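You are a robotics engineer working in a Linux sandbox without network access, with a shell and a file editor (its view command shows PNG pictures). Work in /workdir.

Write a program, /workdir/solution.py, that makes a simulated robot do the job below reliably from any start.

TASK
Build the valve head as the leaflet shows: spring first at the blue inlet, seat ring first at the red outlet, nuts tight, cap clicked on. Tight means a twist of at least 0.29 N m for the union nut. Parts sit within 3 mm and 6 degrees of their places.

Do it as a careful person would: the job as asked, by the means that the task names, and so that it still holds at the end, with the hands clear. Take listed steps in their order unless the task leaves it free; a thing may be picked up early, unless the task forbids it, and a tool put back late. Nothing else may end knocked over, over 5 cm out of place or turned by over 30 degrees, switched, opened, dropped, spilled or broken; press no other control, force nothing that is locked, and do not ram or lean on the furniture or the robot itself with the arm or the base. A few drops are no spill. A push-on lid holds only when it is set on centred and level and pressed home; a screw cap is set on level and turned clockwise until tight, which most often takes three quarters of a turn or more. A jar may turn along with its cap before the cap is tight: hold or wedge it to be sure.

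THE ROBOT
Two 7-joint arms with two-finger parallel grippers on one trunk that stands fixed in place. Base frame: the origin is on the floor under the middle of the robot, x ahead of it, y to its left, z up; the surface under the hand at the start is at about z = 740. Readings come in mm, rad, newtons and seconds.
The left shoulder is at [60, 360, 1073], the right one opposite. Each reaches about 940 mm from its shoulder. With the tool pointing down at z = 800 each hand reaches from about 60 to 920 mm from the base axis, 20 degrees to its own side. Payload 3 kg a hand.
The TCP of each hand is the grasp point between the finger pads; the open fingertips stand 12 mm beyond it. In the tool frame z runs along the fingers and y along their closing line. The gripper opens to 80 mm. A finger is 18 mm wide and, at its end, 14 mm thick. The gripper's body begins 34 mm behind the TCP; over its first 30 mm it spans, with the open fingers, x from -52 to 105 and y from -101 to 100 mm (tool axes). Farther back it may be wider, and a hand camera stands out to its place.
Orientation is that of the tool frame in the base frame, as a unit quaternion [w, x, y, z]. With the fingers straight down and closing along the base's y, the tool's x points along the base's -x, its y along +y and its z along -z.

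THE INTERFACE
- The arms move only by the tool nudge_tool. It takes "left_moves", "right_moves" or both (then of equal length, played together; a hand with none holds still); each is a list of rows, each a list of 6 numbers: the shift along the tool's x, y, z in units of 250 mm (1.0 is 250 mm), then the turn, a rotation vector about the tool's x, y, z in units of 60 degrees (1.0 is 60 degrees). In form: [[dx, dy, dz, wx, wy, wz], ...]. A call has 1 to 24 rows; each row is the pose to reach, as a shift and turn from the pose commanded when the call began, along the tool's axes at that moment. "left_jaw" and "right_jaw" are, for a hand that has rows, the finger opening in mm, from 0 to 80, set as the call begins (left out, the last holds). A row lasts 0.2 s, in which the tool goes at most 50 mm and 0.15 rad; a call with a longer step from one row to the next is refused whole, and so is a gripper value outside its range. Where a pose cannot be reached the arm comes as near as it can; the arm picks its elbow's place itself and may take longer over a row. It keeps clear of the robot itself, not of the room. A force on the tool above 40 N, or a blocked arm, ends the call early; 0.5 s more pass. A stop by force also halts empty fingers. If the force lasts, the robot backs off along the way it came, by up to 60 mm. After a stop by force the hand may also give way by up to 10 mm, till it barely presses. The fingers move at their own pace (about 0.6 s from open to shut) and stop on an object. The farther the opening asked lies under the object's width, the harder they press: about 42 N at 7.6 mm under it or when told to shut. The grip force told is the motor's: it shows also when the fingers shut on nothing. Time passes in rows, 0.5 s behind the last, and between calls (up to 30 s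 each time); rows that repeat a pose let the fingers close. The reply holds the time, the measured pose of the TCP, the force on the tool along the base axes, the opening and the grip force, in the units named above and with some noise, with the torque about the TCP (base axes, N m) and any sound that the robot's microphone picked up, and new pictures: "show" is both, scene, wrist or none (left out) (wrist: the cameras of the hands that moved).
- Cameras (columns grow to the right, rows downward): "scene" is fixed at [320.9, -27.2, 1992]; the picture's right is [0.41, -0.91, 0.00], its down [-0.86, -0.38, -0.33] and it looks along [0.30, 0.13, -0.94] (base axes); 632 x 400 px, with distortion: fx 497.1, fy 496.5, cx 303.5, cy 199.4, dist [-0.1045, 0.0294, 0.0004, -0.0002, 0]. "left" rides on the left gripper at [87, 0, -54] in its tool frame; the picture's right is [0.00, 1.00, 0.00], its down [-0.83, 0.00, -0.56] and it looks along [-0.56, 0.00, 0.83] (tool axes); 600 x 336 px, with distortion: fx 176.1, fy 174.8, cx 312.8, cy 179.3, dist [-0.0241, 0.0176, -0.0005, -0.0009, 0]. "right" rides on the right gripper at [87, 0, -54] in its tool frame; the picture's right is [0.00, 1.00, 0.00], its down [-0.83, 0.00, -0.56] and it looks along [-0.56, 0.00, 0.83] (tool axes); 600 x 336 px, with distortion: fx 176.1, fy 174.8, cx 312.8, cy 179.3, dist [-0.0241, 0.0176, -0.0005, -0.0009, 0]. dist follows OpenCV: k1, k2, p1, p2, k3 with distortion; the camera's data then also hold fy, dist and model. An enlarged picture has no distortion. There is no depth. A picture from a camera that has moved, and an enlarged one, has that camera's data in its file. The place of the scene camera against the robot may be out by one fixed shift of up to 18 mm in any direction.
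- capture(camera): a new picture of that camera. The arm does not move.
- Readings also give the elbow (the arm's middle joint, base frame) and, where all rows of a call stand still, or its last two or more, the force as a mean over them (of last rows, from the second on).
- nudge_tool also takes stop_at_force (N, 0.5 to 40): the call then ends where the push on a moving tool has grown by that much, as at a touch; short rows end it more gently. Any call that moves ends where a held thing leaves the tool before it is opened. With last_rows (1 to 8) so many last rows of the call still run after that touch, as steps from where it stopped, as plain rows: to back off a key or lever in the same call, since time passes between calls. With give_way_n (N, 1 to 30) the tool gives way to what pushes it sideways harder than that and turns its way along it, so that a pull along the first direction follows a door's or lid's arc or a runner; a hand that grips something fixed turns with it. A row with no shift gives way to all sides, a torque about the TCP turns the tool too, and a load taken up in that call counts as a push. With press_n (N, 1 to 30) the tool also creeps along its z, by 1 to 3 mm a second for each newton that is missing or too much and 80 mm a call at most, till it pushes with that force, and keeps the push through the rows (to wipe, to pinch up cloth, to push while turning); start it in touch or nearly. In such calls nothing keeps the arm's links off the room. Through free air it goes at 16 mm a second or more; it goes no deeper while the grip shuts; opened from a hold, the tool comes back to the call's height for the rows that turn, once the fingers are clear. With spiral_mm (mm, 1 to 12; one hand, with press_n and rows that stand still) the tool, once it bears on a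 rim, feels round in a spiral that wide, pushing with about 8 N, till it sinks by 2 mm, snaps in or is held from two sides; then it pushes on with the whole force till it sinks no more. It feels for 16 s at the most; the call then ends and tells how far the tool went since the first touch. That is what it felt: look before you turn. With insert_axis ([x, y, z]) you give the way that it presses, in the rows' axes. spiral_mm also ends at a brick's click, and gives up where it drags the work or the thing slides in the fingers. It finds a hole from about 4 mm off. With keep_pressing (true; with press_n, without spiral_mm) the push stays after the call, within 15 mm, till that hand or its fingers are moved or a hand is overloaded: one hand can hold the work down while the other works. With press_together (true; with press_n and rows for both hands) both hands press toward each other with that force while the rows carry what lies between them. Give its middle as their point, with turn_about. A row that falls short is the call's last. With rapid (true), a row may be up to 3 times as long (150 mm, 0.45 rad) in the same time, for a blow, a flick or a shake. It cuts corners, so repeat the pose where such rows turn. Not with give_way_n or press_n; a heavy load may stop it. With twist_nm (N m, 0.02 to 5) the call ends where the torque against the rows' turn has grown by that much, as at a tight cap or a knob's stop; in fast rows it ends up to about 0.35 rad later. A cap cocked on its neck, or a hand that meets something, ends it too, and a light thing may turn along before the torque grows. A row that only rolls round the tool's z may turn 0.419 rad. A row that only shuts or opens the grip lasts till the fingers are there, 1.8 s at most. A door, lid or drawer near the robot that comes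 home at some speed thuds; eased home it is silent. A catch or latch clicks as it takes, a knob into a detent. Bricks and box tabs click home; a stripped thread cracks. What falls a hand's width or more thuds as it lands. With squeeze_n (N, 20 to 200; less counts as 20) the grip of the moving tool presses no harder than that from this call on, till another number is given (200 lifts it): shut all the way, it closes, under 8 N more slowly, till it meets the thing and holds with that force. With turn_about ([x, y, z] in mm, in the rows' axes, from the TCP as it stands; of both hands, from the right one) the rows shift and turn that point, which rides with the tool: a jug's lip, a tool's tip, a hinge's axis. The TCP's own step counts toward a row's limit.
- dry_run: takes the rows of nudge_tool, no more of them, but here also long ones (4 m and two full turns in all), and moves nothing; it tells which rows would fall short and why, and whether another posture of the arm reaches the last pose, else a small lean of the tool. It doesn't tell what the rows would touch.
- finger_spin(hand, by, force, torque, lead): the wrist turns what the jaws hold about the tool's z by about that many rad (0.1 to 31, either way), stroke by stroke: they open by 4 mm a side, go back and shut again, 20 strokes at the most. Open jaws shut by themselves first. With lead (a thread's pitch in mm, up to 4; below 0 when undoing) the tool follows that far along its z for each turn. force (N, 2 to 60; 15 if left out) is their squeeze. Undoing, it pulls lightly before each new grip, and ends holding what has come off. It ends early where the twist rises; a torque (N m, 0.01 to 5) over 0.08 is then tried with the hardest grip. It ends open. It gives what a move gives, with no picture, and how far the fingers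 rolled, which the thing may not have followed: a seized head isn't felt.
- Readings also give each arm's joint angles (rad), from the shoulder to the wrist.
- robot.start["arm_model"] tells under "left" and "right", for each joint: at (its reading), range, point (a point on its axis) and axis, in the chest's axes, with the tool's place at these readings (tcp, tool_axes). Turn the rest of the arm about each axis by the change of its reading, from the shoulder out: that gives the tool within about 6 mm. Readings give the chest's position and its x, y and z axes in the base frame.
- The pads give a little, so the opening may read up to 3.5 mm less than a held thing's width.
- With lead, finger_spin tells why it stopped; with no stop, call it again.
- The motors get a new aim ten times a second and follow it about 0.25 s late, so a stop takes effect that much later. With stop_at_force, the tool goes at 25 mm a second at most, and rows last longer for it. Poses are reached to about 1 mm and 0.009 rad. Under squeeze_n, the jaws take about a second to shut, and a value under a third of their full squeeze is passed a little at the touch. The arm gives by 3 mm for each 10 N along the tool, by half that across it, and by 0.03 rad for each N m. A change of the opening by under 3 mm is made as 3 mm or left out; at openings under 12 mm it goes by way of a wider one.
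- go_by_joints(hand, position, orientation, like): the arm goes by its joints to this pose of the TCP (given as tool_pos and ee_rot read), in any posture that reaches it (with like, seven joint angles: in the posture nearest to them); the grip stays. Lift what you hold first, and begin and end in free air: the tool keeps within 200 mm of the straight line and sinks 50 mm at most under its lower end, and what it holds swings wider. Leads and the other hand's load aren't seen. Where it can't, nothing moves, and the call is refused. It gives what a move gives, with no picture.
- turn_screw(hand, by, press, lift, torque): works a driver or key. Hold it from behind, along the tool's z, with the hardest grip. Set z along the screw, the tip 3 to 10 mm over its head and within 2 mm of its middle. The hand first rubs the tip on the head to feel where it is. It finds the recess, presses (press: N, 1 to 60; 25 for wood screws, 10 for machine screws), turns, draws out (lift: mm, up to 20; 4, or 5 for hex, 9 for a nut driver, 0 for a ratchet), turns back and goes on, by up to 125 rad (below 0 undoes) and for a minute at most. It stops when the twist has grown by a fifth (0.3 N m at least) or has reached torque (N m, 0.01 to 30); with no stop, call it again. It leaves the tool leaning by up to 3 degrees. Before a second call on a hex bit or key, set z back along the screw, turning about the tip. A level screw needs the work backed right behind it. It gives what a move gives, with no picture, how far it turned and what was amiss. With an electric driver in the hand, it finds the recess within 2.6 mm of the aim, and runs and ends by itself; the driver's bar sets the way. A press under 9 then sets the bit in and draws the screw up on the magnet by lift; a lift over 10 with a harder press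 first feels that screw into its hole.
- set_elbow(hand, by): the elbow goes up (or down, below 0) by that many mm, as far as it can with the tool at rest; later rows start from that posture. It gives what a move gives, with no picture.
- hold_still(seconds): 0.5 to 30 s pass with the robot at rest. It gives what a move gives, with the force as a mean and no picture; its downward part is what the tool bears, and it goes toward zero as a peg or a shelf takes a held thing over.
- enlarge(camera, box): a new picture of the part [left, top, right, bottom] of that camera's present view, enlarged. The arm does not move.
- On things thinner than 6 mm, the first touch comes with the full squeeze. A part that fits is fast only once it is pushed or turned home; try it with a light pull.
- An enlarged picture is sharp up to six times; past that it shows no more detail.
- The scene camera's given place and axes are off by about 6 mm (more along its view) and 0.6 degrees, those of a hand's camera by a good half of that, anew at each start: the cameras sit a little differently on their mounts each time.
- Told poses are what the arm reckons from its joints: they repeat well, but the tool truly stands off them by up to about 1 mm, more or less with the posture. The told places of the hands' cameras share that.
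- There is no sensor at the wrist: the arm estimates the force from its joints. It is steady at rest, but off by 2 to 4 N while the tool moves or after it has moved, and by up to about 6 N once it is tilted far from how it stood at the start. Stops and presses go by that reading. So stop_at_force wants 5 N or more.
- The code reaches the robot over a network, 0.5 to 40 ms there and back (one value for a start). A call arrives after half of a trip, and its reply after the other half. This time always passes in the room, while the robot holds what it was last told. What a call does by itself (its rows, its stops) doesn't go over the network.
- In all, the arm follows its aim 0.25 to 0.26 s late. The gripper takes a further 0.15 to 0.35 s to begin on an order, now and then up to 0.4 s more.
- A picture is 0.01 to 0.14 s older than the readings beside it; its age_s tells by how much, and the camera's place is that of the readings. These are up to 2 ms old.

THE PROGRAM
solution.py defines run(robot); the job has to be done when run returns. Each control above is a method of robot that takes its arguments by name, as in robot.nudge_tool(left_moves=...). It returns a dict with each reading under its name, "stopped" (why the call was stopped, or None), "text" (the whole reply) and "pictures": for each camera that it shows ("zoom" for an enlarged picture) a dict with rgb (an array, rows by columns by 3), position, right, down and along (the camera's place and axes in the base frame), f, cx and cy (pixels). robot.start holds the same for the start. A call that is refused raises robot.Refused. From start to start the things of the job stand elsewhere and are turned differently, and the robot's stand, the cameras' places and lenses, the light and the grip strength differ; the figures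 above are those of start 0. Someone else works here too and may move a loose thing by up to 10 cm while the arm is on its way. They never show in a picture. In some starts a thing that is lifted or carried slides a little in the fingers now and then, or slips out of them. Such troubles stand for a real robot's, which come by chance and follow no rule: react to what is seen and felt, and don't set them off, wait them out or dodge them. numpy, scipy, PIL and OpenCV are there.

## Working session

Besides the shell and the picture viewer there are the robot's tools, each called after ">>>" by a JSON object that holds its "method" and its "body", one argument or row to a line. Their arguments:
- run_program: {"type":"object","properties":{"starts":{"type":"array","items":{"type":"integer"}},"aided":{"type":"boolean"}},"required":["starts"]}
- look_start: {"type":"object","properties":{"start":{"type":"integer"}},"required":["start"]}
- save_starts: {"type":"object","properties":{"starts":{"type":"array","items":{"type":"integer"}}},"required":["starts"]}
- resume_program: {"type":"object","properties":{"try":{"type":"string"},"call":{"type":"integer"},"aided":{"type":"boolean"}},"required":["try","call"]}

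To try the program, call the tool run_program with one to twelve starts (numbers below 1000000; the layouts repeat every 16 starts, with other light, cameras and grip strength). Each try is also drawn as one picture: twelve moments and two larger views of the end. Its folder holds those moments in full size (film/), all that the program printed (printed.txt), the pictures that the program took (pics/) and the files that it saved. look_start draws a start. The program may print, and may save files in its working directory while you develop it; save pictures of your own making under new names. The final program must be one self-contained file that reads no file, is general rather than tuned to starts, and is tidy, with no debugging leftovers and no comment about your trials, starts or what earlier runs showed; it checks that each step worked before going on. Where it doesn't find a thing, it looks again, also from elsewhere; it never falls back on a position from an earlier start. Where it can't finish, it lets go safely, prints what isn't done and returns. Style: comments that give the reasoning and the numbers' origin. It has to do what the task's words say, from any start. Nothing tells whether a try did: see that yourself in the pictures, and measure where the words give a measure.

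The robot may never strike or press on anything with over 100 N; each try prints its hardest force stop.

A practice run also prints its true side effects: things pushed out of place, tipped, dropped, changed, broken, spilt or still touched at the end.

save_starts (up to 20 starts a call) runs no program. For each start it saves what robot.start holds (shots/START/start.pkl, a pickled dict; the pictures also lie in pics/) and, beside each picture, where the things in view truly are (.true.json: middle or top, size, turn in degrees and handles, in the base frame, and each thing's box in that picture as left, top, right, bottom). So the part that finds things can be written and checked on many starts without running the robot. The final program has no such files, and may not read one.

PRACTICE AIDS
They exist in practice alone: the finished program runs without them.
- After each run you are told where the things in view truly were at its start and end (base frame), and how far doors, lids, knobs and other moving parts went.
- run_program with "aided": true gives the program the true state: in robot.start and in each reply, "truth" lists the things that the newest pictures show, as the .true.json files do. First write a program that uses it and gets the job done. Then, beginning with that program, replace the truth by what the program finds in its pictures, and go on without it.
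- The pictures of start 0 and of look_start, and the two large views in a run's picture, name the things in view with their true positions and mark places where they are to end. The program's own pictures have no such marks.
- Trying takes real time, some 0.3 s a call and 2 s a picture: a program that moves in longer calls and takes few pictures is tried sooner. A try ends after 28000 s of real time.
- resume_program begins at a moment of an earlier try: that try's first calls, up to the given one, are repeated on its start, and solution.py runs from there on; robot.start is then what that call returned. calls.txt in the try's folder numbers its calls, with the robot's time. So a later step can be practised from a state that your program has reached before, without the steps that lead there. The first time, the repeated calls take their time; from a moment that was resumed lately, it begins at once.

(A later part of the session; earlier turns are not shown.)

>>> {"method": "run_program", "body": {
  "starts": [1615,1616,1617,1621,1622,1623,1624],
  "aided": true
}}

```text
start 1615: the program ran to its end; ended at 1445 s after 1064 calls; force stops 0; side effects: none; picture: runs/059_start1615/film.png
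truly, at the start (base frame, mm): valve head body middle [564.0, 96.0, 773.0], turned -151.0 degrees; valve spring middle [554.0, 273.0, 750.0], turned -61.0 degrees; valve ball middle [835.0, 139.0, 751.0], turned 89.0 degrees; seat ring middle [690.0, 242.0, 746.0], turned -68.0 degrees; red gasket middle [776.0, 157.0, 756.0], turned -88.0 degrees; seat ring middle [798.0, 265.0, 746.0], turned -91.0 degrees; valve ball middle [765.0, -101.0, 751.0], turned -177.0 degrees; valve spring middle [621.0, 339.0, 750.0], turned 109.0 degrees; red gasket middle [788.0, 48.0, 752.0], turned -86.0 degrees; barbed hose tail middle [700.0, 129.0, 762.0], turned 100.0 degrees; filling nozzle middle [873.0, 506.0, 767.0], turned -20.0 degrees; union nut middle [584.0, 443.0, 749.0], turned -157.0 degrees; union nut middle [737.0, 455.0, 749.0], turned 75.0 degrees; nozzle cap middle [769.0, 386.0, 750.0], turned -151.0 degrees; coil nut middle [617.0, -157.0, 746.0], turned -90.0 degrees; coil nut middle [692.0, -157.0, 746.0], turned -90.0 degrees
truly, at the end (base frame, mm): valve head body middle [565.0, 96.0, 773.0], turned -151.0 degrees; valve spring middle [601.0, 124.0, 764.0], turned -68.0 degrees; valve ball middle [521.0, 80.0, 773.0], turned -47.0 degrees; seat ring middle [521.0, 80.0, 760.0], turned -70.0 degrees; red gasket middle [521.0, 80.0, 802.0], turned 130.0 degrees; seat ring middle [601.0, 124.0, 793.0], turned 150.0 degrees; valve ball middle [601.0, 124.0, 781.0], turned 83.0 degrees; valve spring middle [521.0, 79.0, 789.0], turned -6.0 degrees; red gasket middle [602.0, 125.0, 802.0], turned -112.0 degrees; barbed hose tail middle [602.0, 124.0, 827.0], turned 39.0 degrees; filling nozzle middle [522.0, 80.0, 831.0], turned -174.0 degrees; union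 nut middle [521.0, 80.0, 807.0], turned -173.0 degrees; union nut middle [602.0, 124.0, 807.0], turned 40.0 degrees; nozzle cap middle [522.0, 80.0, 853.0], turned 148.0 degrees; coil nut middle [617.0, -157.0, 746.0], turned -90.0 degrees; blue valve middle [742.0, -317.0, 773.0], turned -90.0 degrees
Trying again: the spring is not where and as it was thought to be.
Trying again: the arm was stopped on its way.
Trying again: the nozzle slipped out of the fingers.
Trying again: the nozzle has slid in the fingers.
Trying again: the union nut has slid in the fingers.
The valve head is built.
FINAL [('d body', 773, 0), ('spring', 764, 0), ('e ball', 773, 8), ('t ring', 760, 0), ('gasket', 802, 0), ('t ring', 793, 1), ('e ball', 781, 49), ('spring', 789, 2), ('gasket', 802, 0), ('e tail', 827, 0), ('nozzle', 831, 0), ('on nut', 807, 0), ('on nut', 807, 0), ('le cap', 853, 0)]

start 1616: the program ran to its end; ended at 1241 s after 951 calls; force stops 0; side effects: none; picture: runs/059_start1616/film.png
truly, at the start (base frame, mm): valve head body middle [628.0, -9.0, 773.0], turned 76.0 degrees; valve spring middle [554.0, 159.0, 750.0], turned 79.0 degrees; valve ball middle [714.0, 74.0, 751.0], turned -15.0 degrees; seat ring middle [615.0, 116.0, 746.0], turned -62.0 degrees; red gasket middle [837.0, 112.0, 756.0], turned -90.0 degrees; seat ring middle [616.0, 208.0, 746.0], turned 94.0 degrees; valve ball middle [680.0, 160.0, 751.0], turned 5.0 degrees; valve spring middle [739.0, 308.0, 750.0], turned -90.0 degrees; red gasket middle [832.0, 15.0, 755.0], turned -99.0 degrees; barbed hose tail middle [759.0, 148.0, 762.0], turned -56.0 degrees; filling nozzle middle [820.0, 202.0, 767.0], turned 100.0 degrees; union nut middle [561.0, 318.0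, 749.0], turned 1.0 degrees; union nut middle [838.0, 288.0, 749.0], turned 31.0 degrees; nozzle cap middle [786.0, 433.0, 750.0], turned -148.0 degrees; coil nut middle [667.0, -207.0, 746.0], turned -90.0 degrees; coil nut middle [742.0, -207.0, 746.0], turned -90.0 degrees
truly, at the end (base frame, mm): valve head body middle [628.0, -9.0, 773.0], turned 76.0 degrees; valve spring middle [623.0, -55.0, 764.0], turned 69.0 degrees; valve ball middle [623.0, -55.0, 781.0], turned 14.0 degrees; seat ring middle [646.0, 34.0, 760.0], turned -64.0 degrees; red gasket middle [645.0, 33.0, 802.0], turned 166.0 degrees; seat ring middle [623.0, -55.0, 793.0], turned 91.0 degrees; valve ball middle [646.0, 34.0, 773.0], turned -28.0 degrees; valve spring middle [646.0, 34.0, 789.0], turned -177.0 degrees; red gasket middle [623.0, -56.0, 802.0], turned -173.0 degrees; barbed hose tail middle [623.0, -56.0, 827.0], turned -141.0 degrees; filling nozzle middle [646.0, 33.0, 831.0], turned 46.0 degrees; union nut middle [646.0, 34.0, 807.0], turned -15.0 degrees; union nut middle [623.0, -55.0, 807.0], turned 113.0 degrees; nozzle cap middle [647.0, 33.0, 854.0], turned 49.0 degrees; coil nut middle [667.0, -207.0, 746.0], turned -90.0 degrees
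Trying again: the spring slipped out of the fingers.
Trying again: the cap did not go into the red port.
The valve head is built.
FINAL [('d body', 773, 0), ('spring', 764, 0), ('e ball', 781, 172), ('t ring', 760, 0), ('gasket', 802, 0), ('t ring', 793, 1), ('e ball', 773, 16), ('spring', 789, 1), ('gasket', 802, 0), ('e tail', 827, 0), ('nozzle', 831, 0), ('on nut', 807, 0), ('on nut', 807, 0), ('le cap', 854, 0)]

start 1617: the program ran to its end; ended at 1229 s after 956 calls; force stops 0; side effects: none; picture: runs/059_start1617/film.png
truly, at the start (base frame, mm): valve head body middle [496.0, 26.0, 773.0], turned -62.0 degrees; valve spring middle [642.0, 172.0, 750.0], turned 107.0 degrees; valve ball middle [657.0, 90.0, 751.0], turned -81.0 degrees; seat ring middle [618.0, 228.0, 746.0], turned -106.0 degrees; red gasket middle [734.0, 125.0, 756.0], turned -83.0 degrees; seat ring middle [563.0, 338.0, 746.0], turned -16.0 degrees; valve ball middle [596.0, 62.0, 751.0], turned -143.0 degrees; valve spring middle [481.0, 297.0, 750.0], turned -110.0 degrees; red gasket middle [733.0, -6.0, 752.0], turned -72.0 degrees; barbed hose tail middle [717.0, 194.0, 762.0], turned 69.0 degrees; filling nozzle middle [693.0, 257.0, 767.0], turned -171.0 degrees; union nut middle [501.0, 415.0, 749.0], turned -171.0 degrees; union nut middle [666.0, 441.0, 749.0], turned 3.0 degrees; nozzle cap middle [624.0, 351.0, 750.0], turned -9.0 degrees; coil nut middle [717.0, -207.0, 746.0], turned -90.0 degrees; coil nut middle [642.0, -207.0, 746.0], turned -90.0 degrees
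truly, at the end (base frame, mm): valve head body middle [496.0, 27.0, 773.0], turned -62.0 degrees; valve spring middle [468.0, 64.0, 764.0], turned 69.0 degrees; valve ball middle [511.0, -17.0, 773.0], turned -89.0 degrees; seat ring middle [511.0, -17.0, 760.0], turned -127.0 degrees; red gasket middle [511.0, -17.0, 802.0], turned -104.0 degrees; seat ring middle [468.0, 64.0, 793.0], turned -41.0 degrees; valve ball middle [468.0, 64.0, 781.0], turned -79.0 degrees; valve spring middle [511.0, -17.0, 789.0], turned -114.0 degrees; red gasket middle [467.0, 64.0, 802.0], turned -128.0 degrees; barbed hose tail middle [467.0, 64.0, 827.0], turned 36.0 degrees; filling nozzle middle [511.0, -17.0, 831.0], turned 128.0 degrees; union nut middle [511.0, -17.0, 807.0], turned 124.0 degrees; union nut middle [468.0, 64.0, 807.0], turned -83.0 degrees; nozzle cap middle [511.0, -17.0, 854.0], turned -71.0 degrees; coil nut middle [567.0, -207.0, 746.0], turned -90.0 degrees; blue valve middle [692.0, -367.0, 773.0], turned -90.0 degrees
Trying again: the spring has slid in the fingers.
Trying again: the spring has slid in the fingers.
Trying again: the spring has slid in the fingers.
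Trying again: the spring has slid in the fingers.
The valve head is built.
FINAL [('d body', 773, 0), ('spring', 764, 0), ('e ball', 773, 39), ('t ring', 760, 0), ('gasket', 802, 0), ('t ring', 793, 3), ('e ball', 781, 54), ('spring', 789, 1), ('gasket', 802, 0), ('e tail', 827, 0), ('nozzle', 831, 0), ('on nut', 807, 0), ('on nut', 807, 0), ('le cap', 854, 0)]

start 1621: the program ran to its end; ended at 1237 s after 890 calls; force stops 0; side effects: none; picture: runs/059_start1621/film.png
truly, at the start (base frame, mm): valve head body middle [555.0, -24.0, 773.0], turned 3.0 degrees; valve spring middle [602.0, 164.0, 750.0], turned -54.0 degrees; valve ball middle [446.0, 28.0, 751.0], turned 71.0 degrees; seat ring middle [512.0, 86.0, 746.0], turned -95.0 degrees; red gasket middle [737.0, 112.0, 756.0], turned -90.0 degrees; seat ring middle [634.0, 284.0, 746.0], turned -102.0 degrees; valve ball middle [802.0, 96.0, 751.0], turned 47.0 degrees; valve spring middle [571.0, 296.0, 750.0], turned 77.0 degrees; red gasket middle [723.0, 52.0, 755.0], turned -91.0 degrees; barbed hose tail middle [756.0, 225.0, 762.0], turned 159.0 degrees; filling nozzle middle [745.0, 305.0, 767.0], turned -110.0 degrees; union nut middle [557.0, 414.0, 749.0], turned -90.0 degrees; union nut middle [673.0, 420.0, 749.0], turned -90.0 degrees; nozzle cap middle [725.0, 436.0, 750.0], turned -95.0 degrees; coil nut middle [642.0, -207.0, 746.0], turned -90.0 degrees; coil nut middle [717.0, -207.0, 746.0], turned -90.0 degrees
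truly, at the end (base frame, mm): valve head body middle [555.0, -24.0, 773.0], turned 2.0 degrees; valve spring middle [509.0, -32.0, 764.0], turned -52.0 degrees; valve ball middle [509.0, -32.0, 781.0], turned 66.0 degrees; seat ring middle [601.0, -29.0, 760.0], turned -123.0 degrees; red gasket middle [600.0, -29.0, 802.0], turned 153.0 degrees; seat ring middle [509.0, -33.0, 793.0], turned -101.0 degrees; valve ball middle [601.0, -29.0, 773.0], turned -112.0 degrees; valve spring middle [601.0, -29.0, 789.0], turned 64.0 degrees; red gasket middle [509.0, -32.0, 802.0], turned 94.0 degrees; barbed hose tail middle [508.0, -32.0, 827.0], turned 110.0 degrees; filling nozzle middle [600.0, -29.0, 831.0], turned 141.0 degrees; union nut middle [601.0, -29.0, 807.0], turned -173.0 degrees; union nut middle [509.0, -32.0, 807.0], turned -106.0 degrees; nozzle cap middle [600.0, -29.0, 854.0], turned -12.0 degrees; coil nut middle [567.0, -207.0, 746.0], turned -90.0 degrees; blue valve middle [692.0, -367.0, 773.0], turned -90.0 degrees
Trying again: the cap has slid in the fingers.
The valve head is built.
FINAL [('d body', 773, 0), ('spring', 764, 0), ('e ball', 781, 30), ('t ring', 760, 0), ('gasket', 802, 0), ('t ring', 793, 4), ('e ball', 773, 3), ('spring', 789, 1), ('gasket', 802, 0), ('e tail', 827, 0), ('nozzle', 831, 0), ('on nut', 807, 0), ('on nut', 807, 0), ('le cap', 854, 0)]

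start 1622: the program ran to its end; ended at 1135 s after 853 calls; force stops 0; side effects: none; picture: runs/059_start1622/film.png
truly, at the start (base frame, mm): valve head body middle [446.0, 82.0, 773.0], turned 104.0 degrees; valve spring middle [517.0, 215.0, 750.0], turned -160.0 degrees; valve ball middle [629.0, 18.0, 751.0], turned -168.0 degrees; seat ring middle [691.0, 200.0, 746.0], turned -59.0 degrees; red gasket middle [748.0, 120.0, 756.0], turned -94.0 degrees; seat ring middle [751.0, 194.0, 746.0], turned -122.0 degrees; valve ball middle [635.0, -63.0, 751.0], turned 29.0 degrees; valve spring middle [522.0, 284.0, 750.0], turned -21.0 degrees; red gasket middle [734.0, 49.0, 756.0], turned -93.0 degrees; barbed hose tail middle [760.0, 292.0, 762.0], turned 54.0 degrees; filling nozzle middle [801.0, 50.0, 767.0], turned 104.0 degrees; union nut middle [416.0, 377.0, 749.0], turned -19.0 degrees; union nut middle [637.0, 449.0, 749.0], turned -82.0 degrees; nozzle cap middle [837.0, 435.0, 750.0], turned -155.0 degrees; coil nut middle [567.0, -207.0, 746.0], turned -90.0 degrees; coil nut middle [642.0, -207.0, 746.0], turned -90.0 degrees
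truly, at the end (base frame, mm): valve head body middle [447.0, 82.0, 773.0], turned 103.0 degrees; valve spring middle [464.0, 38.0, 764.0], turned -156.0 degrees; valve ball middle [443.0, 128.0, 773.0], turned -175.0 degrees; seat ring middle [443.0, 128.0, 760.0], turned -87.0 degrees; red gasket middle [443.0, 128.0, 802.0], turned -161.0 degrees; seat ring middle [464.0, 39.0, 793.0], turned -158.0 degrees; valve ball middle [464.0, 38.0, 781.0], turned 19.0 degrees; valve spring middle [443.0, 128.0, 789.0], turned -31.0 degrees; red gasket middle [464.0, 39.0, 802.0], turned -131.0 degrees; barbed hose tail middle [464.0, 39.0, 827.0], turned -13.0 degrees; filling nozzle middle [443.0, 128.0, 831.0], turned 45.0 degrees; union nut middle [443.0, 128.0, 807.0], turned -40.0 degrees; union nut middle [464.0, 39.0, 807.0], turned 177.0 degrees; nozzle cap middle [443.0, 128.0, 854.0], turned 59.0 degrees; coil nut middle [567.0, -207.0, 746.0], turned -90.0 degrees; blue valve middle [692.0, -367.0, 773.0], turned -90.0 degrees
The valve head is built.
FINAL [('d body', 773, 0), ('spring', 764, 0), ('e ball', 773, 9), ('t ring', 760, 0), ('gasket', 802, 0), ('t ring', 793, 3), ('e ball', 781, 25), ('spring', 789, 1), ('gasket', 802, 0), ('e tail', 827, 0), ('nozzle', 831, 0), ('on nut', 807, 0), ('on nut', 807, 0), ('le cap', 854, 0)]

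start 1623: the program ran to its end; ended at 306 s after 224 calls; force stops 0; side effects: none; picture: runs/059_start1623/film.png
truly, at the start (base frame, mm): valve head body middle [568.0, 156.0, 773.0], turned -15.0 degrees; valve spring middle [588.0, 249.0, 750.0], turned 125.0 degrees; valve ball middle [781.0, -32.0, 751.0], turned -171.0 degrees; seat ring middle [690.0, 270.0, 746.0], turned -111.0 degrees; red gasket middle [736.0, 174.0, 756.0], turned -98.0 degrees; seat ring middle [663.0, 335.0, 746.0], turned -55.0 degrees; valve ball middle [648.0, -88.0, 751.0], turned -115.0 degrees; valve spring middle [576.0, 307.0, 750.0], turned 18.0 degrees; red gasket middle [737.0, 104.0, 756.0], turned -90.0 degrees; barbed hose tail middle [624.0, 47.0, 762.0], turned -99.0 degrees; filling nozzle middle [390.0, 177.0, 767.0], turned 22.0 degrees; union nut middle [415.0, 386.0, 749.0], turned -45.0 degrees; union nut middle [675.0, 442.0, 749.0], turned 37.0 degrees; nozzle cap middle [734.0, 345.0, 750.0], turned 3.0 degrees; coil nut middle [567.0, -157.0, 746.0], turned -90.0 degrees; coil nut middle [642.0, -157.0, 746.0], turned -90.0 degrees
truly, at the end (base frame, mm): valve head body middle [568.0, 156.0, 773.0], turned -15.0 degrees; valve spring middle [522.0, 161.0, 764.0], turned -164.0 degrees; valve ball middle [781.0, -32.0, 751.0], turned -171.0 degrees; seat ring middle [690.0, 270.0, 746.0], turned -111.0 degrees; red gasket middle [736.0, 174.0, 756.0], turned -98.0 degrees; seat ring middle [663.0, 335.0, 746.0], turned -55.0 degrees; valve ball middle [648.0, -88.0, 751.0], turned -115.0 degrees; valve spring middle [522.0, 162.0, 785.0], turned 3.0 degrees; red gasket middle [737.0, 104.0, 756.0], turned -90.0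 degrees; barbed hose tail middle [624.0, 47.0, 762.0], turned -99.0 degrees; filling nozzle middle [390.0, 177.0, 767.0], turned 22.0 degrees; union nut middle [415.0, 386.0, 749.0], turned -45.0 degrees; union nut middle [675.0, 442.0, 749.0], turned 37.0 degrees; nozzle cap middle [734.0, 345.0, 750.0], turned 3.0 degrees; coil nut middle [567.0, -157.0, 746.0], turned -90.0 degrees; blue valve middle [692.0, -317.0, 773.0], turned -90.0 degrees
Trying again: the spring is not in the blue port.
Giving up: the spring is stuck in the blue port. Not done: spring at the blue port, seat ring at the red port, ball at the blue port, ball at the red port, seat ring at the blue port, spring at the red port, gasket at the blue port, gasket at the red port, hose tail at the blue port, nozzle at the red port, union nut at the red port, union nut at the blue port, cap at the red port

start 1624: the program ran to its end; ended at 1455 s after 1092 calls; force stops 0; side effects: none; picture: runs/059_start1624/film.png
truly, at the start (base frame, mm): valve head body middle [642.0, -50.0, 773.0], turned -10.0 degrees; valve spring middle [618.0, 184.0, 750.0], turned -61.0 degrees; valve ball middle [707.0, 27.0, 751.0], turned 20.0 degrees; seat ring middle [743.0, 217.0, 746.0], turned -69.0 degrees; red gasket middle [837.0, 112.0, 756.0], turned -90.0 degrees; seat ring middle [840.0, 280.0, 746.0], turned 30.0 degrees; valve ball middle [764.0, -40.0, 751.0], turned 94.0 degrees; valve spring middle [668.0, 303.0, 750.0], turned -59.0 degrees; red gasket middle [826.0, 38.0, 753.0], turned -91.0 degrees; barbed hose tail middle [705.0, 121.0, 762.0], turned -119.0 degrees; filling nozzle middle [597.0, 254.0, 767.0], turned 49.0 degrees; union nut middle [490.0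, 301.0, 749.0], turned 57.0 degrees; union nut middle [651.0, 420.0, 749.0], turned -23.0 degrees; nozzle cap middle [842.0, 218.0, 750.0], turned -177.0 degrees; coil nut middle [667.0, -207.0, 746.0], turned -90.0 degrees; coil nut middle [742.0, -207.0, 746.0], turned -90.0 degrees
truly, at the end (base frame, mm): valve head body middle [643.0, -50.0, 773.0], turned -10.0 degrees; valve spring middle [687.0, -65.0, 789.0], turned -107.0 degrees; valve ball middle [687.0, -64.0, 773.0], turned 154.0 degrees; seat ring middle [687.0, -64.0, 760.0], turned -109.0 degrees; seat ring middle [596.0, -49.0, 793.0], turned 49.0 degrees; valve ball middle [596.0, -49.0, 781.0], turned 111.0 degrees; valve spring middle [596.0, -49.0, 764.0], turned -80.0 degrees; barbed hose tail middle [597.0, -49.0, 827.0], turned -179.0 degrees; filling nozzle middle [686.0, -65.0, 831.0], turned -11.0 degrees; union nut middle [687.0, -65.0, 807.0], turned 45.0 degrees; union nut middle [596.0, -49.0, 807.0], turned -38.0 degrees; nozzle cap middle [686.0, -65.0, 853.0], turned 143.0 degrees; coil nut middle [667.0, -207.0, 746.0], turned -90.0 degrees
Trying again: the spring is not where and as it was thought to be.
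Trying again: there was no room to take the gasket.
Trying again: the fingers did not close on the gasket as they should.
Trying again: the fingers did not close on the gasket as they should.
Trying again: the fingers did not close on the gasket as they should.
Trying again: the fingers did not close on the gasket as they should.
The valve head is built.
FINAL [('d body', 773, 0), ('spring', 789, 4), ('e ball', 773, 23), ('t ring', 760, 0), ('gasket', 802, 0), ('t ring', 793, 3), ('e ball', 781, 9), ('spring', 764, 0), ('gasket', 802, 0), ('e tail', 827, 0), ('nozzle', 831, 0), ('on nut', 807, 0), ('on nut', 807, 0), ('le cap', 853, 0)]
```

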